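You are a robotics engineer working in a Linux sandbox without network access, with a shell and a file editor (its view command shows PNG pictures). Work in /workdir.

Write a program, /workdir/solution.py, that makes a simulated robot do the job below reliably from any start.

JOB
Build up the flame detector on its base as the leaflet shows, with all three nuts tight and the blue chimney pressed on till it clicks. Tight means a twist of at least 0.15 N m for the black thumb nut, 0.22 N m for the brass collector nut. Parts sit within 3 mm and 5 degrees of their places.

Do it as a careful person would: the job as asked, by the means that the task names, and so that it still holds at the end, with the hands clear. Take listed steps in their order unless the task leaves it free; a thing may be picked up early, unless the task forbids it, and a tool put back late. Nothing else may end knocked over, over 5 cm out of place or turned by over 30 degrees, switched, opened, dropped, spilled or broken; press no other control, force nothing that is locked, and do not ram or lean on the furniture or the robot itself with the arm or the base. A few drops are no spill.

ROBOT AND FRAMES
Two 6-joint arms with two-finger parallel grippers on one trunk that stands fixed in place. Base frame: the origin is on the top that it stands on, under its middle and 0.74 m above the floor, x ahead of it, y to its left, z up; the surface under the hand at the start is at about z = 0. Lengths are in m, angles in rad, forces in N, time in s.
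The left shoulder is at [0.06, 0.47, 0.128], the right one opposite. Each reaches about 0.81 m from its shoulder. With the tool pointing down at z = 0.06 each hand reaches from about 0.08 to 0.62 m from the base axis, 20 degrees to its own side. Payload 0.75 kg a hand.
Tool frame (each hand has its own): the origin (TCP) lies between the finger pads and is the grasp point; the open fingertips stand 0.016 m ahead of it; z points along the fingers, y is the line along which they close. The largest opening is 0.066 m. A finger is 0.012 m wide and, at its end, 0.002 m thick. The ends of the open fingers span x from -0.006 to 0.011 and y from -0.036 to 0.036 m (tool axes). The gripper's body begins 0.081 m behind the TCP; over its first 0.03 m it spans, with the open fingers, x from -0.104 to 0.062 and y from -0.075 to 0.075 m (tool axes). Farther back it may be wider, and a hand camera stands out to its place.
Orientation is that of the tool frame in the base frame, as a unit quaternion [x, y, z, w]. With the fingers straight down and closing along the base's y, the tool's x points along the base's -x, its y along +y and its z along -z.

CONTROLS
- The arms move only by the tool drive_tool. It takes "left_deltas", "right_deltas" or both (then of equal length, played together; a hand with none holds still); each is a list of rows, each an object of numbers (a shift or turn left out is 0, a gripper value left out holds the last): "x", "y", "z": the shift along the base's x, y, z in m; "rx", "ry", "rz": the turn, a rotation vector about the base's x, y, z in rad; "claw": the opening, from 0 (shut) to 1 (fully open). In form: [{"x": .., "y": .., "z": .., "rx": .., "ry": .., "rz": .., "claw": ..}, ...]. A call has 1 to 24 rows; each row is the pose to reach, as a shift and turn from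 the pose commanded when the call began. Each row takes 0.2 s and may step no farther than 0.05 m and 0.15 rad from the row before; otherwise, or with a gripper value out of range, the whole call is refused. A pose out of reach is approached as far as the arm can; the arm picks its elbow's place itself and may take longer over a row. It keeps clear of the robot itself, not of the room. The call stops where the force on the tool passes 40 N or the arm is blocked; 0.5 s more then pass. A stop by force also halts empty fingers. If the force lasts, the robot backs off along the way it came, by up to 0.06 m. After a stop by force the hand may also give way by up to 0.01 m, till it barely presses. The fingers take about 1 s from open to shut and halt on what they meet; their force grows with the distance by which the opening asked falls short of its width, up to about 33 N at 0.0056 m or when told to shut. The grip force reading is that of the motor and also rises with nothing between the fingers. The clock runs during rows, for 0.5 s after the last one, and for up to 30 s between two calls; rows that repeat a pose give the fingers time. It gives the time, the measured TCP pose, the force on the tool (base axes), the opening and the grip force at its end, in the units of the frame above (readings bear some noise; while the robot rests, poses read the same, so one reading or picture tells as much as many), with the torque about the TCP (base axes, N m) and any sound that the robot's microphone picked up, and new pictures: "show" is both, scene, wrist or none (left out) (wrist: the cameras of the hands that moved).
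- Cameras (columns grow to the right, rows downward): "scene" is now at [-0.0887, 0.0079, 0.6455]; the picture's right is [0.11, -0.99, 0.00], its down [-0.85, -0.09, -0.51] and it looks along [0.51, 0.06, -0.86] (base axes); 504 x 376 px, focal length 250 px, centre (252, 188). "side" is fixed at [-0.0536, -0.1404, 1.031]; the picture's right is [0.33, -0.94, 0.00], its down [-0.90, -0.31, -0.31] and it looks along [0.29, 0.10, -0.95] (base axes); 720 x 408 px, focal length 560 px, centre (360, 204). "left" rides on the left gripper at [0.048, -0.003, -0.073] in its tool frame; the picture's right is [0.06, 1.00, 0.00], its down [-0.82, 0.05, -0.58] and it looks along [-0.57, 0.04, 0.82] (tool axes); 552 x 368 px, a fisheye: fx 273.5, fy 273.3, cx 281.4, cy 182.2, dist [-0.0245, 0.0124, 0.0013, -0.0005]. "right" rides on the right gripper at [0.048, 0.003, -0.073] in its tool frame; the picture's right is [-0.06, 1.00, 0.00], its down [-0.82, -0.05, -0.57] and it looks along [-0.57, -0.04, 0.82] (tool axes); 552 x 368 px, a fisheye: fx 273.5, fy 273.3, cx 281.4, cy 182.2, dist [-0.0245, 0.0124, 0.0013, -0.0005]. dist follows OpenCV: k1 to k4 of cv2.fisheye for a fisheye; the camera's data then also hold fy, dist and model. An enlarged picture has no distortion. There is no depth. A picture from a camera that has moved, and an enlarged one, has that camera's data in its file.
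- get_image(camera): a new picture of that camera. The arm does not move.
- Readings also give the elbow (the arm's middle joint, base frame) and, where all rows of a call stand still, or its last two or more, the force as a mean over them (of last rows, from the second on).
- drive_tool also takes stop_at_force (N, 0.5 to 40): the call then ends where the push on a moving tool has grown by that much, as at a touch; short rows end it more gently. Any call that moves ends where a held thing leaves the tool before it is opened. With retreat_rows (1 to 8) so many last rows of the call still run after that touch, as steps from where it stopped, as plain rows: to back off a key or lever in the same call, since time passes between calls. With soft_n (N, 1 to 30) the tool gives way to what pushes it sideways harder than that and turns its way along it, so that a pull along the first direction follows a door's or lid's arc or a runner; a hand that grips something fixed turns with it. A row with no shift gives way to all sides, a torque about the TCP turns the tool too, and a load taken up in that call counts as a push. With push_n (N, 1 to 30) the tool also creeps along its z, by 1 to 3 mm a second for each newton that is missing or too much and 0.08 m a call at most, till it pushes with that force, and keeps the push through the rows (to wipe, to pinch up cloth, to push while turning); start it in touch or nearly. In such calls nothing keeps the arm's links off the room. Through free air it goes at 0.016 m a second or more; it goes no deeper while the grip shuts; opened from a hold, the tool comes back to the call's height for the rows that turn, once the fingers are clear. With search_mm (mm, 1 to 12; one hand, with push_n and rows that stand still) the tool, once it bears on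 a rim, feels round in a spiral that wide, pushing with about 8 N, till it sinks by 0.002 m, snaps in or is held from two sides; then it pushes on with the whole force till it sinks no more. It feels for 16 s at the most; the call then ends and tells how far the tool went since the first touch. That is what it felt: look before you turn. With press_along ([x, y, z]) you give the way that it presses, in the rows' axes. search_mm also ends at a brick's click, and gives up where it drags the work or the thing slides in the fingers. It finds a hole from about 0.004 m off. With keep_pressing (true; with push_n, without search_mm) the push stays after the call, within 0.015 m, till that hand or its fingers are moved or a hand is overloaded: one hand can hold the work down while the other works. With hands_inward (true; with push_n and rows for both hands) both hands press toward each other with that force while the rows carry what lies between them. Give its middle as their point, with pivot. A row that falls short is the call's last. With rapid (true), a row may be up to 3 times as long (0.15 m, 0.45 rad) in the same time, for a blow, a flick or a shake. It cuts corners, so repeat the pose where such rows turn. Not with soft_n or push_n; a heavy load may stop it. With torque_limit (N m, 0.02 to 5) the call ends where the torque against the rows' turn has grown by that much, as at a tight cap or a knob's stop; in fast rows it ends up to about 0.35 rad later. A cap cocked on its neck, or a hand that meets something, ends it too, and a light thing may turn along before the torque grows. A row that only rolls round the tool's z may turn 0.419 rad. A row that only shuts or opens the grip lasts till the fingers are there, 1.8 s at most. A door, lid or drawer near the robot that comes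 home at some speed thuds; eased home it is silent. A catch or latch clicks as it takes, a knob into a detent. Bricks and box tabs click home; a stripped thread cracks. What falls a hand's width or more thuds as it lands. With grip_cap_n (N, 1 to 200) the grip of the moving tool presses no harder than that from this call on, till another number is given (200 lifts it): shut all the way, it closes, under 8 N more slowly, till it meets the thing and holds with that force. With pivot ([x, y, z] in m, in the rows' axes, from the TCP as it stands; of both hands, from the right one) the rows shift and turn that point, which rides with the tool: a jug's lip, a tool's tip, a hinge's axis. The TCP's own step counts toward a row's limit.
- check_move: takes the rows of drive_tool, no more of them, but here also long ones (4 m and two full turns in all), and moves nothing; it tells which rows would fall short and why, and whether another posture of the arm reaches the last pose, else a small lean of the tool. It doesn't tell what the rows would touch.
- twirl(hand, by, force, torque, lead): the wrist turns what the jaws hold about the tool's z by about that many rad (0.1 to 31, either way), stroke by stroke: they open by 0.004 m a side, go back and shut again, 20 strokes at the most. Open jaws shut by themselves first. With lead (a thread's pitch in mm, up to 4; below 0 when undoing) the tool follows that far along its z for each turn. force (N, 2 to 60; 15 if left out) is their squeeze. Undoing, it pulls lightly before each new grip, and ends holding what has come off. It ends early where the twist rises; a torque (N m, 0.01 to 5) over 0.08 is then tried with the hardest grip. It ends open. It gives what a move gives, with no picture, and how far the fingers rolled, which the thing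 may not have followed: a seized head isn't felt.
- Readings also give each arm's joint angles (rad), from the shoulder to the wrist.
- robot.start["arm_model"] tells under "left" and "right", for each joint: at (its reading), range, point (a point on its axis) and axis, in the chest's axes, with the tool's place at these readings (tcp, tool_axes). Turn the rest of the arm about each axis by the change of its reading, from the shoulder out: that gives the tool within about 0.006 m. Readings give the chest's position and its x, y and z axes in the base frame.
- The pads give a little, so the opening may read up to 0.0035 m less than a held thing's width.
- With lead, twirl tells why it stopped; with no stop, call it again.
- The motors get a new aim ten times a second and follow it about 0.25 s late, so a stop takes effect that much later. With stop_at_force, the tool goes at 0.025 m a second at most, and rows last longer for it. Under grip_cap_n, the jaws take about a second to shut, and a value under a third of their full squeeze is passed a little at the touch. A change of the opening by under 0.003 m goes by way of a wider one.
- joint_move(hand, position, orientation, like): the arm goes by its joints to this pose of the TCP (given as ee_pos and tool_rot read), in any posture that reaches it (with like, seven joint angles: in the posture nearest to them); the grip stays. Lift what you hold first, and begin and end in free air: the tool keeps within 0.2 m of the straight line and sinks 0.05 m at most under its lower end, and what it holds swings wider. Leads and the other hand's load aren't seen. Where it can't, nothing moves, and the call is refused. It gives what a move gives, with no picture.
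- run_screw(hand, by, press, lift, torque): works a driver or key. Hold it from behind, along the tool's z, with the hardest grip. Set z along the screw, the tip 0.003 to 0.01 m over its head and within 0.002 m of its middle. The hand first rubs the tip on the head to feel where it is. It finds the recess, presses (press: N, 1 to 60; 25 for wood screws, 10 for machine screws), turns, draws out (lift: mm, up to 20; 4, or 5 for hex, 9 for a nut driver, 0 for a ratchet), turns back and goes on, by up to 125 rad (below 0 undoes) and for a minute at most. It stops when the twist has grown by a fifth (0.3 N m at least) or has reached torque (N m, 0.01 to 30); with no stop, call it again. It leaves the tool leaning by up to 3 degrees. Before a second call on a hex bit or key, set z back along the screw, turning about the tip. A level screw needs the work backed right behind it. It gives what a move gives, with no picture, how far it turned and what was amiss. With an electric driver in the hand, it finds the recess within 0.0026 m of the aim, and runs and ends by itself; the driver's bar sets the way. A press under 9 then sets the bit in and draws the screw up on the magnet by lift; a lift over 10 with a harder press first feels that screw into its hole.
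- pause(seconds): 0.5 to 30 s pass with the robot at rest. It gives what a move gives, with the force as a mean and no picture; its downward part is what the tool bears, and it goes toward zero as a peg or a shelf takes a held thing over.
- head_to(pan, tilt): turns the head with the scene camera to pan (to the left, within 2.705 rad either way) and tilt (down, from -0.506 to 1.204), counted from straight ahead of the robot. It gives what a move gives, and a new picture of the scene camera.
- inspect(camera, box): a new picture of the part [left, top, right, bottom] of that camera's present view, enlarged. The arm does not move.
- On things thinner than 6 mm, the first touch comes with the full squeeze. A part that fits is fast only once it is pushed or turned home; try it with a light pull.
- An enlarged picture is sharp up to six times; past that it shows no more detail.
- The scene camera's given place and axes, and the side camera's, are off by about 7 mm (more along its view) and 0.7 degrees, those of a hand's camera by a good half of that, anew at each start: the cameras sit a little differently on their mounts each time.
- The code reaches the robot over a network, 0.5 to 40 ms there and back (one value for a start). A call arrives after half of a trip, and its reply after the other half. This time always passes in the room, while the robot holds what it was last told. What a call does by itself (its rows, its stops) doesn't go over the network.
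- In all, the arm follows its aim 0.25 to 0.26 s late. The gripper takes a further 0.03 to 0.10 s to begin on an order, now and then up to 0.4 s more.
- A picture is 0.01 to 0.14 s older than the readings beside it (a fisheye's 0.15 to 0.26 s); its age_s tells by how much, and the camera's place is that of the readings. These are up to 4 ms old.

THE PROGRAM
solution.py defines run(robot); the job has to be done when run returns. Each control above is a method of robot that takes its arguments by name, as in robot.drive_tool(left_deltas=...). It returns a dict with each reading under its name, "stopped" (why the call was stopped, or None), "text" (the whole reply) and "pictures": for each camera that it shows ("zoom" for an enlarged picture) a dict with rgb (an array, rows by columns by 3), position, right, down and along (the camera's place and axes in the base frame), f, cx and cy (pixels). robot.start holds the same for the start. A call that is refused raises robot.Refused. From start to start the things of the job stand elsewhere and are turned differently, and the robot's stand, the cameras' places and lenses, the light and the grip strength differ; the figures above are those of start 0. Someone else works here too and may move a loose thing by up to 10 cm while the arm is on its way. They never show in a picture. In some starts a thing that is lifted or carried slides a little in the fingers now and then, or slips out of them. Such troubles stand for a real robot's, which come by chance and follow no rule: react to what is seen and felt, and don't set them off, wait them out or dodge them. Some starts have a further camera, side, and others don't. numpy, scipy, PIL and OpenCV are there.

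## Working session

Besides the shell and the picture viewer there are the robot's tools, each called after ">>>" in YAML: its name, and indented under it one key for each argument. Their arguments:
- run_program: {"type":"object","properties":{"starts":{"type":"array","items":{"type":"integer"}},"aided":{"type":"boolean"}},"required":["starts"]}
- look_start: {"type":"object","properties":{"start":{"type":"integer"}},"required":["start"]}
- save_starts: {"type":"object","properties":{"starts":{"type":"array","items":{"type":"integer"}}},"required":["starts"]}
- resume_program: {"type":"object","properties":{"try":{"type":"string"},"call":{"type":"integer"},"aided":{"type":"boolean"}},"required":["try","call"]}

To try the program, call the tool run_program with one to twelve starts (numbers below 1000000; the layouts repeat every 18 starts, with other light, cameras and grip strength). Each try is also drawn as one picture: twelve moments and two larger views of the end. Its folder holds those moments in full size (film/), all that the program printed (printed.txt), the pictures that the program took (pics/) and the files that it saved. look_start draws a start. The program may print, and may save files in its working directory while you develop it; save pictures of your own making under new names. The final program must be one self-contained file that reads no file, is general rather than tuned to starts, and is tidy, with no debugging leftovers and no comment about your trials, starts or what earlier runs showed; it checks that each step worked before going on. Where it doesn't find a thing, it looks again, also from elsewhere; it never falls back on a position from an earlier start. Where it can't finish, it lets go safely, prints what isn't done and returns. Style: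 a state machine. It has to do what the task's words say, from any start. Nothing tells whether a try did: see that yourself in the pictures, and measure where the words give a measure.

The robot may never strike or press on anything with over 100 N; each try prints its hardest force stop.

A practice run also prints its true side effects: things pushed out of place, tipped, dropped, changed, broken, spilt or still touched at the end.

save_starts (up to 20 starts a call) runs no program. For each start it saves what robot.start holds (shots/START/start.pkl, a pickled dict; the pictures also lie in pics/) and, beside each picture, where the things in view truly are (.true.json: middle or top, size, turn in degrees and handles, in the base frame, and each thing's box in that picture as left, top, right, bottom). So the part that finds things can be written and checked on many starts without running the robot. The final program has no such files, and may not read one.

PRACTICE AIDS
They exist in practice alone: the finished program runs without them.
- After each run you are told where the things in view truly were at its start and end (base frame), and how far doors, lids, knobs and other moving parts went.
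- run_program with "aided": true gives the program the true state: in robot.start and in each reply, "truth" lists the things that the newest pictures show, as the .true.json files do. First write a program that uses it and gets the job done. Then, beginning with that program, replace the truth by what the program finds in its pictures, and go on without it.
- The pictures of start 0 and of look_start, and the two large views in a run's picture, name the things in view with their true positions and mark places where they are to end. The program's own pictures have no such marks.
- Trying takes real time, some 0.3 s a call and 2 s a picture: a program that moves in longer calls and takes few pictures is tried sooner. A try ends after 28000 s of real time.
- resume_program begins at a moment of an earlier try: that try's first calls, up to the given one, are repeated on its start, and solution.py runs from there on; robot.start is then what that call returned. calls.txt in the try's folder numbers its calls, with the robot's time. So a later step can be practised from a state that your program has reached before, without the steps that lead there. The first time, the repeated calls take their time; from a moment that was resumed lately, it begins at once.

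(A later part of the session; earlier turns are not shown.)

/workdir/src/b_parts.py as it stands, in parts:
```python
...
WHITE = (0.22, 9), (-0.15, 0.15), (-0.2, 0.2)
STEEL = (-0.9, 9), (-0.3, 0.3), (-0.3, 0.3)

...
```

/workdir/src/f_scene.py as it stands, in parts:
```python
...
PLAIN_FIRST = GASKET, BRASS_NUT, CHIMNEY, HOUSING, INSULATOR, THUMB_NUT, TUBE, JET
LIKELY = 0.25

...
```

```bash
cd /workdir; sed -i 's/^STEEL = (-0.9, 9)/STEEL = (-9, 9)/' src/b_parts.py; sed -i 's/^LIKELY = 0.25/LIKELY = 0.2/' src/f_scene.py; awk '$1<=160' runs/010_start11/trace.txt | cut -c1-230
```

```text
0 == SURVEY 0 left t 0.0
14 == CALIBRATE 0 left t 11.4
24 offsets [ 0.5  0.1 -0.2  0.2  1.6 -0.8] [-0.  0. -0. -0.  0. -0.] base [254.4  60.9] -0.0
35 offsets [ 0.4  0.1 -0.3  0.2  1.6 -0.8] [ 0.5  0.2 -0.6 -0.9  0.3 -1.9] base [254.2  60.5] -0.1
35 == CHOOSE 0 right t 60.2
35 plan 0.9 right lean 12 tool [0.02, 0.21, -0.98] open 25 cpu 0.5
37 exam flame jet 0.54 mid [371.2 -33.4  16.6] tilt 1 moved [ 1.2  2.6 -3.4] err [ 1.2  2.6 -3.4] tilt 0
37 == PICK 0 right t 65.1
37 plan 0.9 right lean 12 tool [0.18, 0.06, -0.98] open 25 cpu 0.4
39 exam flame jet 0.57 mid [370.2 -35.1  20.8] tilt 0 moved [-1.  -1.7  4.2] err [0.2 0.9 0.8] tilt 0
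40   settle calls 1 miss [0.1 0.  1.8] [ 0.3 -0.3  0. ]
41   push [  0.1  -0.2 -21.3] went [ -1.2  -1.1 -21.5] F [-0.2  0.1  2.9] w 25.6 [] TRUE [115.  -96.   -4.4] yaw 54 tilt 0 base [255.  60.] -90
43 == CARRY 0 right t 80.4
44 in hand 0.58 held [-0.8 -0.3 12.2] axis [-12.2   0.2] change [-0.9 -0.4  0.9] [0.2 0.7 0. ] w 8.9
44 == INSERT 0 right t 80.4
49 obs [0.77, 0.61, (0.73, 0.59)] p [ 3.7  2.9 74.8] tilt 2.9 change [ 0.6  0.1 -2. ] [ 0.1 -0.7 -0.2] TRUE [ 4.   2.  74.6] yaw 105 tilt 3 base [255.  60.] -90
57   settle calls 8 miss [ 0.1 -0.1  0.1] [-0.   0.  -0.1]
57   settle calls 0 miss [ 0.1 -0.1  0.1] [-0.   0.  -0.1]
58   push [ -0.1  -0.2 -22.9] went [ -0.1   0.5 -23.1] F [ 0.5 -0.1  6.2] w 8.9 [] TRUE [ 0.   0.  27.6] yaw 105 tilt 1 base [255.  60.] -90
62 obs [0.73, 0.59, (0.46, 0.57)] p [-0.1  0.  28.1] tilt 0.6 change [ 0.1  0.  -0.1] [-0.1 -0.1 -0.2] TRUE [ 0.   0.  27.6] yaw 105 tilt 1 base [255.  60.] -90
65 == CHECK 0 right t 116.0
69 placed [0.75, 0.58] 0.48 p [ 0.1  0.6 27.8] tilt 1.0 TRUE [ 0.   0.  27.6] yaw 105 tilt 0 base [255.  60.] -90
69 ## Step 1 is done: the flame jet is in its place.
69 == CHOOSE 1 right t 116.0
69 plan 1.2 left lean 0 tool [0.0, 0.0, -1.0] open 61 cpu 0.1
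72 exam red gasket 0.92 mid [233.6 354.2  19.5] tilt 0 moved [-3.4  1.2  0.5] err [-3.4  1.2  0.5] tilt 0
72 == PICK 1 left t 126.7
72 plan 1.2 left lean 0 tool [-0.0, 0.0, -1.0] open 61 cpu 0.1
74 exam red gasket 0.88 mid [233.5 354.   19.4] tilt 0 moved [-0.1 -0.2 -0.1] err [-3.5  1.   0.4] tilt 0
75   settle calls 1 miss [-0.  -0.3  0.6] [ 0.4 -0.4 -0.1]
76   push [-0.   0.  -5.4] went [ 0.6 -0.4 -4.7] F [ 0.  -0.2  2.2] w 61.2 [] TRUE [-18. 293.  14.] yaw -93 tilt 0 base [255.  60.] -90
78 STOPPED drive_tool stopped in row 4 (left hand): the held thing left the tool; the commanded pose is now the measured one
78 ## Step 2: the part slipped out of the fingers.
78 == RECOVER 1 left t 140.0
80 == SURVEY 1 left t 142.7
93 == CHOOSE 1 left t 154.0
93 plan 1.2 left lean 0 tool [0.0, 0.0, -1.0] open 61 cpu 0.1
95 exam red gasket 0.93 mid [228.6 357.4  19.1] tilt 0 moved [-3.4  0.4  0.1] err [-3.4  0.4  0.1] tilt 0
95 == PICK 1 left t 158.2
95 plan 1.8 left lean 0 tool [-0.01, 0.0, -1.0] open 61 cpu 0.2
97 exam red gasket 0.88 mid [228.7 357.5  19.1] tilt 0 moved [ 0.1  0.  -0. ] err [-3.3  0.5  0.1] tilt 0
100   settle calls 3 miss [-0.6  2.3  0.2] [-0.1 -0.2 -0.2]
101   push [-0.   0.  -5.8] went [ 0.   0.3 -5.7] F [ 0.2 -0.6  2.7] w 61.1 [] TRUE [-23. 297.  14.] yaw -93 tilt 0 base [255.  60.] -90
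103 == CARRY 1 left t 174.8
104 in hand 0.82 held [ 2.6  0.1 13.4] axis [ 0.2 -0.2] change [-1.3  0.1 -1.6] [-0.2 -0.1  0.2] w 44.8
104 == INSERT 1 left t 174.8
109 obs [0.61] p [ 2.  -2.  82.4] tilt 0.9 change [ 0.2 -0.   0. ] [ 0.2 -0.1 -0. ] TRUE [ 2. -2. 82.] yaw -90 tilt 1 base [255.  60.] -90
115   settle calls 6 miss [-0.2 -0.3  1. ] [ 0.   0.2 -0.1]
117 obs [0.51] p [-0.8 -2.3 57.7] tilt 1.9 change [-0.2  0.  -0.1] [ 0.   0.2 -0. ] TRUE [ 0.  0. 57.] yaw -90 tilt 0 base [255.  60.] -90
123   settle calls 6 miss [ 0.2 -0.5 -0.9] [-0.1  0.2  0.4]
124   push [ -0.3  -0.3 -16.9] went [-0.1 -0.  -3.6] F [ 1.9 -4.1  3.8] w 44.8 ['stopped in row 7 (left hand): the force on the tool changed by as much as was asked; the c'] TRUE [ 1.  3. 56.] yaw -91 tilt 1 base [255.  60.] -90
125   push [ -0.2  -0.2 -13.3] went [-0.   0.4  0. ] F [-0.6 -0.1  2.2] w 44.8 ['stopped in row 9 (left hand): the force on the tool changed by as much as was asked; the c'] TRUE [ 1.  4. 56.] yaw -91 tilt 1 base [255.  60.] -90
127 obs [0.5] p [-0.9 -1.3 57.3] tilt 0.3 change [-0.1 -0.  -0.1] [ 0.1  0.8 -0.1] TRUE [ 1.  4. 56.] yaw -91 tilt 1 base [255.  60.] -90
130 obs [0.58] p [-3.6  1.7 74.3] tilt 3.1 change [-0.3  0.  -0. ] [0.  0.1 0. ] TRUE [-1.  7. 75.] yaw -91 tilt 3 base [255.  61.] -90
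136   settle calls 6 miss [ 0.   0.7 -0.5] [-0.1  0.1  0. ]
138 obs [0.52] p [ 0.  -1.1 61.2] tilt 0.3 change [-0.1 -0.   0. ] [-0.1  0.2 -0.1] TRUE [ 2.  4. 60.] yaw -90 tilt 1 base [255.  61.] -90
144   settle calls 6 miss [-0.6  0.3 -0.1] [-0.2  0.   0.2]
145   push [ -0.2  -0.2 -16.1] went [ 0.5 -0.8 -1.9] F [ 2.3 -3.5  3.3] w 44.8 ['stopped in row 7 (left hand): the force on the tool changed by as much as was asked; the c'] TRUE [ 3.  2. 56.] yaw -90 tilt 1 base [255.  63.] -90
146   push [ -0.2  -0.2 -14.2] went [-0.1  0.8  0.1] F [-0.6  1.1  0.5] w 44.8 ['stopped in row 7 (left hand): the force on the tool changed by as much as was asked; the c'] TRUE [ 3.  2. 56.] yaw -90 tilt 1 base [255.  63.] -90
148 obs [0.51] p [ 0.8 -2.4 57.6] tilt 0.5 change [-0.6  0.1 -0. ] [-0.2  0.6 -0.2] TRUE [ 3.  2. 56.] yaw -90 tilt 1 base [255.  63.] -90
151 obs [0.61] p [-3.8 -7.3 76.5] tilt 1.9 change [ 0.  -0.1 -0.1] [ 0. -0.  0.] TRUE [ 0.  4. 74.] yaw -91 tilt 2 base [255.  63.] -90
156 STOPPED drive_tool stopped in row 11 (left hand): the held thing left the tool; the commanded pose is now the measured one
156 ## Step 2: the part slipped out of the fingers.
156 == RECOVER 1 left t 280.7
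158 == CHECK 1 left t 283.3
160 placed [0.46, 0.62] 0.36 p [-0.8 -0.5 39.5] tilt 6.6 TRUE [-4. 23. 62.] yaw -103 tilt 90 base [255.  63.] -90
160 == PICK 1 left t 283.3
160 plan 1.9 left lean 0 tool [0.12, 0.0, -0.99] open 61 cpu 0.2
```

```bash
cd /workdir && ls runs/010_start11/*.jpg | head -40 | xargs -n1 basename | tr '\n' ' '; python3 -c "
import cv2,numpy as np
L=[cv2.imread('runs/010_start11/%s_obs.jpg'%n) for n in ('0109','0117','0127','0151')]
cv2.imwrite('/tmp/m.png',np.vstack([np.hstack(L[:2]),np.hstack(L[2:])]))"; awk '$1>196 && $1<=356' runs/010_start11/trace.txt | cut -c1-200
```

```text
0037_exam.jpg 0039_exam.jpg 0044_held.jpg 0049_obs.jpg 0062_obs.jpg 0069_placed.jpg 0072_exam.jpg 0074_exam.jpg 0095_exam.jpg 0097_exam.jpg 0104_held.jpg 0109_obs.jpg 0117_obs.jpg 0127_obs.jpg 0130_obs.jpg 0138_obs.jpg 0148_obs.jpg 0151_obs.jpg 0160_placed.jpg 0162_exam.jpg 0169_placed.jpg 0171_exam.jpg 0178_placed.jpg 0180_exam.jpg 0187_placed.jpg 0189_exam.jpg 0196_placed.jpg 0198_exam.jpg 0200_exam.jpg 0205_held.jpg 0209_obs.jpg 0220_obs.jpg 0233_obs.jpg 0236_obs.jpg 0247_obs.jpg 0260_obs.jpg 0263_obs.jpg 0274_obs.jpg 0288_obs.jpg 0291_obs.jpg 198 exam detector housing 0.73 mid [121.9 328.6  26.7] tilt 1 moved [-1.1 -0.4  0.7] err [-1.1 -0.4  0.7] tilt 0
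198 == PICK 2 left t 355.4
198 plan 0.3 left lean 12 tool [-0.13, 0.15, -0.98] open 45 cpu 0.2
200 exam detector housing 0.65 mid [121.7 328.7  26.6] tilt 0 moved [-0.2  0.2 -0.2] err [-1.3 -0.3  0.6] tilt 0
201   settle calls 1 miss [-0.3 -0.9  0.9] [-0.1 -0.3  0. ]
202   push [  0.1   0.1 -21.8] went [  1.6  -0.5 -23.1] F [ 0.5 -0.1  2.7] w 44.9 [] TRUE [-132.  267.   -4.] yaw -92 tilt 0 base [255.  62.] -90
204 == CARRY 2 left t 371.3
205 in hand 0.54 held [3.1 0.7 6.8] axis [15.5  1.2] change [-2.7 -0.2 -0.7] [ 1.1 -3.6  0.4] w 28.5
205 == INSERT 2 left t 371.3
209 obs [0.49] p [ 11.4 -12.8  80.8] tilt 23.6 change [-12.6   0.1  -4.3] [ -0.7 -22.3  -0.8] TRUE [ 3. -6. 76.] yaw -93 tilt 23 base [255.  62.] -90
218   settle calls 9 miss [  7.4  -2.3 -34.6] [ 2.8  3.3 -0.5]
220 obs [0.5] p [-7.1  2.5 93.5] tilt 4.3 change [-0.4  0.4 -0.6] [ 0.1 -0.7 -0.8] TRUE [-10.   4.  91.] yaw -90 tilt 4 base [255.  62.] -90
229   settle calls 9 miss [ 11.   -8.7 -60.8] [ 3.9  4.4 -0.3]
230   push [  0.2  -0.5 -79.9] went [ -1.    0.1 -51.3] F [-1.8  3.9 -3. ] w 28.5 ['stopped in row 19 (left hand): the force on the tool changed by as much as was asked; the '] TRUE [-15.  10.  66.] y
231   push [  0.1  -0.2 -28.5] went [-0.2  0.2  0. ] F [-1.2  2.5 -1.2] w 28.5 ['stopped in row 5 (left hand): the force on the tool changed by as much as was asked; the c'] TRUE [-15.  10.  66.] yaw 
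233 obs [0.48] p [-12.6   6.9  68.7] tilt 6.2 change [ 0.3 -0.3  0.4] [-0.2  0.6  0.7] TRUE [-15.  10.  66.] yaw -90 tilt 6 base [255.  62.] -90
236 obs [0.5] p [-12.8   7.3  82.4] tilt 5.9 change [ 0. -0.  0.] [-0.  0.  0.] TRUE [-15.  12.  80.] yaw -90 tilt 6 base [255.  62.] -90
245   settle calls 9 miss [ 15.5  -7.6 -48.4] [ 2.6  1.9 -0.2]
247 obs [0.51] p [-15.8   7.3 107.8] tilt 3.3 change [0. 0. 0.] [-0.   0.   0.1] TRUE [-17.  11. 105.] yaw -90 tilt 3 base [255.  62.] -90
256   settle calls 9 miss [ 18.  -12.6 -72.6] [ 4.1  2.9 -0.8]
257   push [ -0.6  -0.2 -91.5] went [ -4.5   3.3 -63.7] F [-1.6  4.4 -2.4] w 28.5 ['stopped in row 20 (left hand): the force on the tool changed by as much as was asked; the '] TRUE [-24.  20.  65.] y
258   push [ -0.2  -0.1 -27.7] went [ 0.1 -0.3 -0.3] F [ 3.5 -4.8  4.3] w 28.5 ['stopped in row 2 (left hand): the force on the tool changed by as much as was asked; the c'] TRUE [-24.  20.  64.] yaw 
260 obs [0.49] p [-21.6  14.2  67.5] tilt 7.1 change [-1.   0.  -0.9] [-0.2 -1.9  0.1] TRUE [-24.  20.  64.] yaw -89 tilt 7 base [255.  62.] -90
263 obs [0.5] p [-21.8  15.6  79.4] tilt 6.7 change [-0.  0.  0.] [ 0. -0. -0.] TRUE [-24.  21.  78.] yaw -90 tilt 7 base [255.  62.] -90
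272   settle calls 9 miss [ 19.3 -11.1 -49.2] [ 3.2  1.8 -0.6]
274 obs [0.51] p [-19.4  10.8 109.4] tilt 4.0 change [ 0.  -0.  -0.1] [ 0. -0. -0.] TRUE [-21.  15. 107.] yaw -90 tilt 4 base [255.  62.] -90
283   settle calls 9 miss [ 22.1 -15.9 -76. ] [ 5.4  3.1 -1.2]
284   push [ -0.7  -0.3 -94.9] went [ -3.8   3.3 -76.3] F [-3.4  6.1 -2.7] w 28.5 ['stopped in row 23 (left hand): the force on the tool changed by as much as was asked; the '] TRUE [-28.  23.  56.] y
285   push [ -0.1  -0.1 -18.6] went [-0.4 -1.1 -1.6] F [-0.4  0.3  2.3] w 28.5 ['stopped in row 8 (left hand): the force on the tool changed by as much as was asked; the c'] TRUE [-28.  22.  54.] yaw 
286   push [ -0.1  -0.  -16.9] went [ 0.  -0.1  0.1] F [-1.4  3.7  1.6] w 28.5 ['stopped in row 9 (left hand): the force on the tool changed by as much as was asked; the c'] TRUE [-28.  22.  54.] yaw 
288 obs [0.48] p [-25.2  15.2  57.6] tilt 9.9 change [-2.2  0.2 -0.8] [-0.2 -2.  -0.2] TRUE [-28.  22.  54.] yaw -90 tilt 10 base [255.  62.] -90
291 obs [0.49] p [-25.3  17.4  76.3] tilt 9.0 change [ 0.6 -0.1 -0.8] [ 0.1 -1.3  0.2] TRUE [-28.  24.  74.] yaw -90 tilt 9 base [255.  62.] -90
300   settle calls 9 miss [ 21.8  -9.5 -61.2] [ 6.7  3.8 -1.3]
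302 obs [0.52] p [-21.8   8.8 120.4] tilt 7.8 change [ 0.1 -0.2 -0. ] [0.1 0.1 0.1] TRUE [-24.  15. 118.] yaw -89 tilt 8 base [255.  62.] -90
311   settle calls 9 miss [ 25.5 -15.9 -85.9] [ 8.4  4.6 -2.2]
312   push [  -1.1   -0.5 -104.7] went [ -3.1   2.8 -92.6] F [ 0.2 -0.9  0.7] w 28.5 [] TRUE [-31.  24.  49.] yaw -89 tilt 11 base [255.  62.] -90
314 obs [0.49] p [-27.7  20.   51.1] tilt 11.3 change [-0.1  0.2 -0.1] [-0.1 -0.1 -0.1] TRUE [-31.  24.  49.] yaw -89 tilt 11 base [255.  62.] -90
317 obs [0.49] p [-28.7  24.2  71.1] tilt 9.3 change [-0. -0.  0.] [ 0. -0. -0.] TRUE [-32.  28.  71.] yaw -89 tilt 9 base [255.  62.] -90
317 == SET_DOWN 2 left t 473.8
319   push [ -0.  -0. -32.] went [  1.3  -1.  -23.9] F [-0.1  0.2 -1.1] w 28.5 ['stopped in row 19 (left hand): the force on the tool changed by as much as was asked; the '] TRUE [-163.  195.   -2.] y
322 == CHOOSE 2 left t 489.6
322 plan 0.0 left lean 0 tool [-0.01, -0.04, -1.0] open 45 cpu 0.1
324 exam detector housing 0.74 mid [ 92.3 255.8  26.6] tilt 1 moved [ 1.3  0.1 -1.1] err [-0.7 -2.2  0.6] tilt 0
324 == PICK 2 left t 493.9
324 plan 0.0 left lean 0 tool [0.01, -0.01, -1.0] open 45 cpu 0.2
326 exam detector housing 0.72 mid [ 92.4 255.9  26.7] tilt 0 moved [0.1 0.1 0. ] err [-0.6 -2.1  0.7] tilt 0
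327   settle calls 1 miss [-0.2 -0.9 -0.5] [ 0.1 -0.2 -0.4]
328   push [  0.1   0.  -22.7] went [  0.8   0.1 -21.8] F [ 0.  -0.6  2. ] w 45.2 [] TRUE [-162.  196.   -4.] yaw -120 tilt 0 base [255.  62.] -90
330 == CARRY 2 left t 509.4
331 in hand 0.62 held [1.1 0.1 8.6] axis [ 0.1 -0. ] change [-0.3  0.1 -0.3] [-0.  -0.2 -0.3] w 28.1
331 == INSERT 2 left t 509.4
334 obs [0.5] p [ 0.6 -7.5 83.1] tilt 1.3 change [ 0.1 -0.1 -0.1] [ 0.1  0.1 -0. ] TRUE [-1. -7. 81.] yaw -91 tilt 1 base [255.  62.] -90
336   settle calls 2 miss [-0.3 -0.4  0.6] [0.  0.1 0. ]
338 obs [0.55] p [ 0.6  0.5 58. ] tilt 0.1 change [ 0.1 -0.1 -0.3] [ 0.1 -0.1  0.1] TRUE [-1.  1. 56.] yaw -90 tilt 1 base [255.  62.] -90
347   settle calls 9 miss [-1.   0.3 -0.2] [-0.1 -0.1 -0.1]
348   push [ -0.   -0.  -19.2] went [-0.3  0.1 -9.6] F [ 0.9 -2.2  1.8] w 28.1 ['stopped in row 13 (left hand): the force on the tool changed by as much as was asked; the '] TRUE [-1.  0. 48.] yaw -90
349   push [-0.  -0.  -9.6] went [-0.3  0.3 -5. ] F [-0.1 -0.5  1.4] w 28.1 [] TRUE [-1.  1. 43.] yaw -90 tilt 1 base [255.  62.] -90
351 obs [0.61] p [ 0.9  0.6 44.2] tilt 0.4 change [-0.2  0.3  0.4] [-0.3  0.1 -0.1] TRUE [-1.  1. 43.] yaw -90 tilt 1 base [255.  62.] -90
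354 == CHECK 2 left t 557.3
356 placed [0.69, 0.65] 0.65 p [ 0.8  0.2 41.4] tilt 0.4 TRUE [-1.  1. 40.] yaw -90 tilt 0 base [255.  62.] -90
356 ## Step 3 is done: the detector housing is in its place.
356 == CHOOSE 3 left t 557.3
356 plan 0.2 right lean 0 tool [0.0, 0.0, -1.0] open 37 cpu 0.2
356 plan 0.2 right lean 0 tool [0.0, 0.0, -1.0] open 37 cpu 0.4
```

View /tmp/m.png

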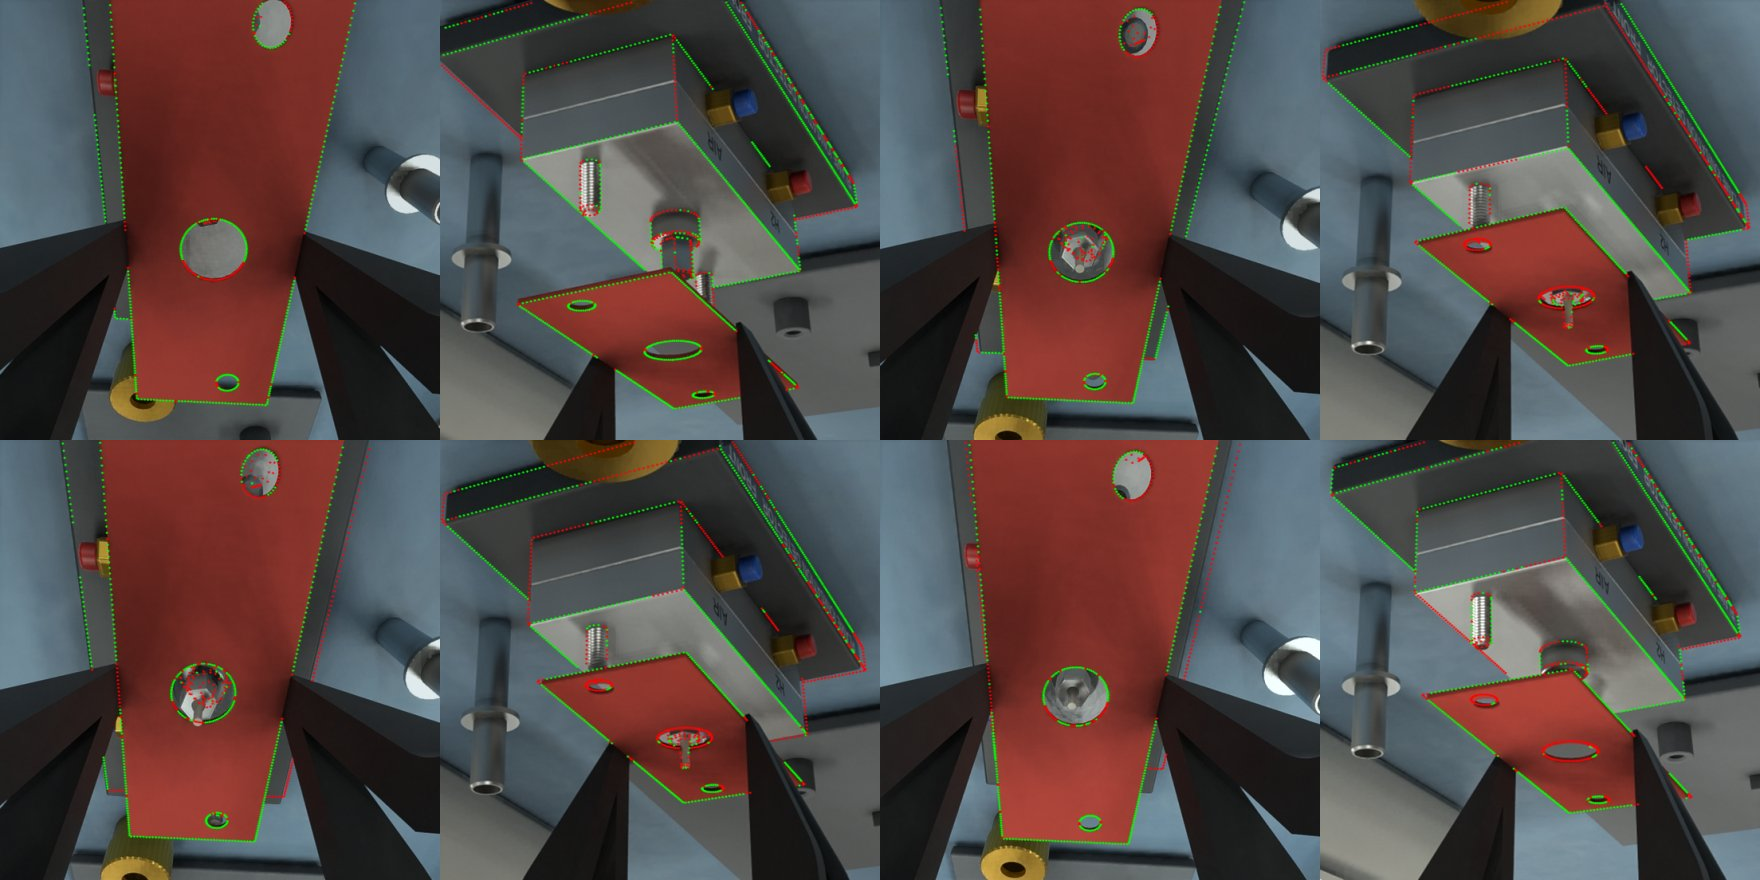

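```bash
cd /workdir && awk '$1>=1004 && $1<=1180' runs/010_start11/trace.txt | cut -c1-175 | awk 'NR<22 || NR%4==0 || NR>72'; awk '$1>=1578 && $1<=1720' runs/010_start11/trace.txt | cut -c1-200
```

```text
1004 in hand 0.58 held [-0.5 -0.2 10.7] axis [0.4 0.4] change [ 0.  -0.2 -1.9] [ 0.4 -0.3  0. ] w 20.3
1004 == INSERT 3 right t 1596.0
1009 obs [0.56, 0.44, (0.55, 0.44)] p [  8.3 -42.1  80.2] tilt 2.0 change [-0.2  0.   0.3] [-0.2 -0.4 -0. ] TRUE [ -4. -43.  79.] yaw -30 tilt 2 base [235.  40.] -106
1013   settle calls 4 miss [-0.3  0.2 -0.2] [-0.  -0.   0.1]
1013   settle calls 0 miss [-0.3  0.2 -0.2] [-0.  -0.   0.1]
1014   push [ 0.1  0.  -8.2] went [-0.4 -0.1 -4.6] F [-0.5 -1.9 -2.9] w 20.3 ['stopped in row 9 (right hand): the force on the tool changed by as much as was asked; the '] TRU
1015   push [ 0.   0.  -3.6] went [-0.   0.  -0.1] F [-1.7 -2.2  4.6] w 20.3 [] TRUE [ -6. -48.  54.] yaw -30 tilt 0 base [235.  40.] -106
1019 obs [0.52, 0.43, (0.57, 0.5)] p [  8.1 -48.1  54.7] tilt 0.6 change [ 0.3  0.  -0.3] [-0.   0.5 -0. ] TRUE [ -6. -48.  54.] yaw -30 tilt 0 base [235.  40.] -106
1022 == CHECK 3 right t 1621.0
1026 placed [0.53, 0.45] 0.50 p [  7.9 -48.7  55.5] tilt 1.0 TRUE [ -6. -48.  54.] yaw -30 tilt 0 base [235.  40.] -106
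1026 == SCREW 3 right t 1621.0
1031 placed [0.55, 0.45] 0.49 p [  8.5 -48.7  55.6] tilt 0.9 TRUE [ -6. -48.  54.] yaw -30 tilt 0 base [235.  40.] -106
1036   settle calls 5 miss [ 0.4  0.4 -1.2] [ 0.1 -0.1 -0.3]
1037   push [ -0.   -0.  -22.9] went [ -0.7   0.7 -23. ] F [0.9 0.6 1.5] w 31.2 [] TRUE [ -6. -48.  54.] yaw -30 tilt 0 base [235.  40.] -106
1039   roll M 0.07 w 21.2 tcp [  7.7 -49.2  67.1] F [-0.1 -3.1  0. ] [] TRUE [ -6. -48.  54.] yaw -103 tilt 0 base [235.  40.] -106
1041   roll M 0.04 w 20.7 tcp [  7.3 -50.   65.3] F [-0.7  0.7  0.9] [] TRUE [ -6. -48.  54.] yaw -180 tilt 0 base [235.  40.] -106
1043   roll M 0.05 w 21.0 tcp [  7.8 -49.   65.2] F [ 0.9  1.5 -0.4] [] TRUE [ -6. -48.  53.] yaw 106 tilt 0 base [235.  40.] -106
1045   roll M 0.04 w 20.3 tcp [  7.4 -50.3  65.3] F [-1.6 -5.   0.2] [] TRUE [ -5. -48.  53.] yaw 31 tilt 0 base [234.  40.] -106
1047   roll M -0.01 w 20.8 tcp [  7.7 -49.   66.4] F [-0.5 -1.4  0.3] [] TRUE [ -5. -48.  53.] yaw -40 tilt 0 base [234.  40.] -106
1049   roll M 0.07 w 20.7 tcp [  7.6 -48.9  66.4] F [-1.5 -0.6  1. ] [] TRUE [ -5. -48.  53.] yaw -110 tilt 0 base [234.  40.] -106
1051   roll M 0.07 w 20.5 tcp [  7.8 -49.   67.1] F [-2.5 -3.6  0.7] [] TRUE [ -5. -48.  53.] yaw -179 tilt 0 base [234.  40.] -106
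1057   roll M 0.13 w 19.1 tcp [  5.2 -51.   63.1] F [-1.6 -2.3 -3. ] [] TRUE [ -6. -48.  52.] yaw -28 tilt 0 base [233.  40.] -107
1079   roll M -0.00 w 20.5 tcp [  4.6 -48.4  69.6] F [-3.2 -6.7 -0.8] [] TRUE [ -7. -48.  51.] yaw 91 tilt 0 base [232.  40.] -108
1087   roll M -0.02 w 20.5 tcp [  4.8 -48.8  68.3] F [-5.8 -4.9  0.1] [] TRUE [ -7. -48.  51.] yaw 33 tilt 0 base [233.  40.] -107
1095   roll M 0.03 w 20.9 tcp [  5.3 -49.1  68. ] F [-6.9 -7.5  0. ] [] TRUE [ -6. -49.  51.] yaw 33 tilt 0 base [233.  41.] -107
1103   roll M 0.07 w 19.1 tcp [ 10.1 -51.7  64.3] F [-7.7 -8.1 -0.1] [] TRUE [ -3. -48.  51.] yaw 41 tilt 0 base [238.  42.] -103
1111   roll M 0.03 w 20.8 tcp [ 16.5 -45.6  69.8] F [-3.8 -3.6  0.4] [] TRUE [ -1. -49.  51.] yaw -178 tilt 0 base [241.  44.] -101
1119   roll M 0.05 w 18.3 tcp [ 14.2 -49.7  63.8] F [-2.1 -1.9 -0.2] [] TRUE [ -1. -48.  50.] yaw -101 tilt 0 base [241.  43.] -101
1127   roll M 0.03 w 20.7 tcp [ 14.9 -46.6  67.6] F [ 0.4 -3.3 -2.3] [] TRUE [ -2. -49.  49.] yaw -28 tilt 0 base [241.  43.] -101
1135   roll M 0.02 w 20.7 tcp [ 13.7 -47.3  66.9] F [ 4.3  3.6 -0.8] [] TRUE [ -2. -49.  49.] yaw -141 tilt 0 base [239.  42.] -103
1143   roll M 0.03 w 21.2 tcp [  9.2 -47.4  67.5] F [ 2.2  5.5 -1.8] [] TRUE [ -6. -48.  48.] yaw 47 tilt 0 base [235.  39.] -107
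1151   roll M 0.05 w 20.9 tcp [  6.4 -49.9  67.2] F [1.  1.7 0.2] [] TRUE [ -7. -49.  47.] yaw 146 tilt 0 base [233.  38.] -108
1159   roll M 0.02 w 20.7 tcp [  7.5 -47.6  68. ] F [ 1.3  1.9 -0.7] [] TRUE [ -7. -49.  47.] yaw -148 tilt 0 base [233.  38.] -108
1167   roll M 0.02 w 20.9 tcp [  6.9 -48.2  68.4] F [ 0.4  0.4 -1.1] [] TRUE [ -7. -49.  46.] yaw -32 tilt 0 base [233.  38.] -108
1169   roll M 0.10 w 21.1 tcp [  6.8 -49.   68.9] F [-2.3 -4.2 -0.3] [] TRUE [ -7. -48.  46.] yaw -33 tilt 0 base [233.  38.] -108
1172   tighten rolled 0.10 True M [-0.0, 0.28] [] grip 33.1 TRUE [ -7. -48.  46.] yaw -36 tilt 0 base [233.  38.] -108
1175 == CHECK 3 right t 1913.9
1179 placed [0.52, 0.41] 0.53 p [  8.9 -48.3  47.1] tilt 0.7 TRUE [ -7. -48.  46.] yaw -36 tilt 0 base [233.  38.] -108
1179 ## Step 4 is done: the black thumb nut is in its place.
1179 == CHOOSE 4 right t 1913.9
1179 plan 0.8 left lean 12 tool [-0.06, -0.2, -0.98] open 37 cpu 1.0
1578 == CHECK 8 left t 2659.8
1582 placed [0.64, 0.59] 0.47 p [ 0.6  0.3 89.9] tilt 0.7 TRUE [-1.  0. 88.] yaw 88 tilt 0 base [234.  40.] -108
1582 == SCREW 8 left t 2659.8
1587 placed [0.62, 0.57] 0.50 p [ 0.7  0.4 89.8] tilt 0.8 TRUE [-1.  0. 88.] yaw 88 tilt 0 base [234.  40.] -108
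1590   settle calls 3 miss [-0.4  0.3  0.9] [-0.2 -0.   0.4]
1591   push [ -0.   -0.  -24.8] went [ -0.1   0.2 -25.8] F [ 1.1 -2.6  1.7] w 47.1 [] TRUE [-1.  0. 88.] yaw 88 tilt 0 base [234.  40.] -108
1593   roll M 0.06 w 36.7 tcp [  1.9   2.2 116.6] F [ 0.8 -1.5  0.2] [] TRUE [ 0.  1. 88.] yaw -65 tilt 0 base [233.  40.] -108
1595   roll M 0.08 w 36.8 tcp [  1.1   0.7 113.3] F [-1.3  1.9 -1. ] [] TRUE [ 0.  1. 87.] yaw 144 tilt 0 base [233.  40.] -108
1597   roll M 0.05 w 36.7 tcp [ -0.5   1.4 111.6] F [-1.5  2.2 -4.8] [] TRUE [ 0.  1. 87.] yaw -5 tilt 0 base [232.  41.] -109
1599   roll M 0.08 w 36.7 tcp [ -2.6   0.2 112.5] F [-2.2  3.1 -4.4] [] TRUE [ 0.  1. 86.] yaw -157 tilt 0 base [231.  42.] -109
1601   roll M 0.07 w 36.6 tcp [ -2.3   0.5 113.3] F [-2.7  5.3 -5.7] [] TRUE [ 0.  1. 85.] yaw 54 tilt 0 base [231.  42.] -109
1603   roll M 0.04 w 37.0 tcp [ -4.4  -0.8 115.6] F [-5.7  7.6 -8.8] [] TRUE [ 1.  0. 85.] yaw -98 tilt 0 base [230.  44.] -110
1605   roll M 0.14 w 36.7 tcp [ -6.8  -3.7 118.8] F [-6.8  5.7 -2.1] [] TRUE [ 1.  1. 85.] yaw 174 tilt 1 base [230.  44.] -111
1634   tighten rolled 2.62 False M [-0.07, 0.02, 0.06, 0.1, 0.07, 0.05, 0.08, 0.08, 0.05, 0.06, -0.0, 0.0, -0.04, -0.0, -0.02, 0.02, -0.03, 0.03, 0.03, 0.04, 0.0, 0.05, 0.05, 0.05, 0.02, 0.02, 0.03, 0
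1634 ## Step 9: the brass collector nut has come off its thread.
1634 == RECOVER 8 left t 2748.6
1636 == CHECK 8 left t 2751.3
1640 placed [0.53, 0.48] 0.45 p [ 0.1  0.6 85.5] tilt 0.4 TRUE [ 0.  1. 84.] yaw -134 tilt 0 base [226.  47.] -109
1640 == SCREW 8 left t 2751.3
1646 placed [0.62, 0.54] 0.44 p [ 0.9  0.3 86. ] tilt 0.9 TRUE [ 0.  1. 84.] yaw -134 tilt 0 base [226.  47.] -109
1648   settle calls 2 miss [-0.1 -0.   0.3] [0.  0.1 0. ]
1649   push [ -0.   -0.  -26.4] went [  0.2  -0.1 -26.8] F [ 0.5 -1.4  1.8] w 46.9 [] TRUE [ 0.  1. 84.] yaw -134 tilt 0 base [226.  47.] -109
1651   roll M 0.16 w 36.6 tcp [  3.    2.9 117.8] F [-0.7  2.7 -0.8] [] TRUE [ 0.  1. 84.] yaw 86 tilt 0 base [226.  47.] -109
1659   tighten rolled 0.23 True M [-0.01, 0.24, 0.28, 0.32, 0.32, 0.34, 0.37] [] grip 33.0 TRUE [ 0.  1. 84.] yaw 75 tilt 0 base [226.  47.] -109
1662 == CHECK 8 left t 2794.3
1666 placed [0.61, 0.53] 0.49 p [ 1.   0.4 85.3] tilt 0.9 TRUE [ 0.  1. 84.] yaw 75 tilt 0 base [226.  47.] -109
1666 ## Step 9 is done: the brass collector nut is in its place.
1666 == CHOOSE 9 left t 2794.3
1666 plan 0.3 right lean 12 tool [0.14, 0.15, -0.98] open 35 cpu 0.3
1669 exam blue chimney 0.83 mid [ 266.1 -260.4   25.8] tilt 0 moved [ 1.1 -0.4  1.8] err [1.1 0.6 1.8] tilt 0
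1669 == PICK 9 right t 2806.6
1669 plan 0.3 right lean 12 tool [0.15, 0.14, -0.98] open 35 cpu 0.3
1671 exam blue chimney 0.82 mid [ 266.4 -260.4   26.3] tilt 0 moved [0.2 0.  0.4] err [1.4 0.6 2.3] tilt 0
1672   settle calls 1 miss [-0.6  0.6 -0.9] [-0.  -0.2  0.2]
1673   push [  0.1  -0.1 -24.1] went [  0.9   1.3 -23.4] F [1.4 0.5 2.2] w 34.8 [] TRUE [  39. -308.    6.] yaw 18 tilt 0 base [226.  47.] -109
1675 == CARRY 9 right t 2822.6
1676 in hand 0.76 held [ 3.1 -0.1  8.6] axis [-12.    0.2] change [-0.5 -0.2 -0.7] [ 0.2  0.3 -0.1] w 18.8
1676 == INSERT 9 right t 2822.6
1682 obs [0.49, 0.43, (0.7, 0.55)] p [  7.2   6.1 138.8] tilt 1.5 change [ 0.  -0.   0.1] [ 0. -0. -0.] TRUE [  7.   4. 139.] yaw 45 tilt 1 base [226.  47.] -109
1686   settle calls 4 miss [-0.2 -0.3  0. ] [ 0.4 -0.2 -0. ]
1686   settle calls 0 miss [-0.2 -0.3  0. ] [ 0.4 -0.2 -0. ]
1687   push [  0.2  -0.1 -12.5] went [-0.6 -0.5 -5.8] F [-0.6 -2.7 -2.2] w 18.8 ['stopped in row 8 (right hand): the force on the tool changed by as much as was asked; the '] TRUE [ -1.   2. 125.] yaw
1688   push [ 0.1 -0.1 -6.7] went [-0.4  0.5 -0.5] F [0.6 1.6 2.1] w 18.8 [] TRUE [ -2.   2. 124.] yaw 45 tilt 2 base [226.  47.] -109
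1692 obs [0.57, 0.4, (0.75, 0.58)] p [ -0.2   0.7 124.2] tilt 1.8 change [ 0.4 -0.  -0.2] [ 0.1  1.3 -0.1] TRUE [ -2.   2. 124.] yaw 45 tilt 2 base [226.  47.] -109
1695 == CHECK 9 right t 2851.8
1699 placed [0.49, 0.41] 0.71 p [  0.5   0.5 119.5] tilt 0.9 TRUE [ -1.   1. 119.] yaw 46 tilt 0 base [226.  47.] -109
1699 == PRESS 9 right t 2851.8
1705 placed [0.62, 0.48] 0.56 p [  0.4   0.5 120.3] tilt 0.8 TRUE [ -1.   1. 119.] yaw 46 tilt 0 base [226.  47.] -109
1706   settle calls 1 miss [ 0.   0.5 -0.9] [0.2 0.  0.3]
1707   push [ -0.  -0. -26.] went [  0.6   0.4 -26.6] F [ 0.8 -0.7  2.1] w 29.1 [] TRUE [ -1.   1. 119.] yaw 46 tilt 0 base [226.  47.] -109
1709   push [-0. -0. -6.] went [ 0.1 -0.1 -0.5] F [-1.5  1.5 14. ] w 18.7 ['heard: snap'] TRUE [ -1.   1. 119.] yaw 46 tilt 0 base [226.  47.] -109
1710   push [-0. -0. -6.] went [-0.   0.1 -0. ] F [-2.1  2.7 17.1] w 18.7 [] TRUE [ -1.   1. 119.] yaw 46 tilt 0 base [226.  47.] -109
1711   push [-0. -0. -6.] went [ 0.3 -0.6 -1.7] F [-1.9  4.8 22.9] w 18.7 [] TRUE [ -1.   1. 118.] yaw 46 tilt 0 base [226.  47.] -109
1712   push [-0. -0. -6.] went [ 0.   0.1 -0. ] F [-3.2  7.5 31.3] w 18.7 [] TRUE [ -1.   1. 118.] yaw 46 tilt 0 base [226.  47.] -109
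1716 == CHECK 9 left t 2890.9
1720 placed [0.64, 0.48] 0.59 p [  0.8   0.3 119.4] tilt 0.9 TRUE [ -1.   1. 119.] yaw 48 tilt 0 base [226.  47.] -109
1720 == PRESS 9 left t 2890.9
```

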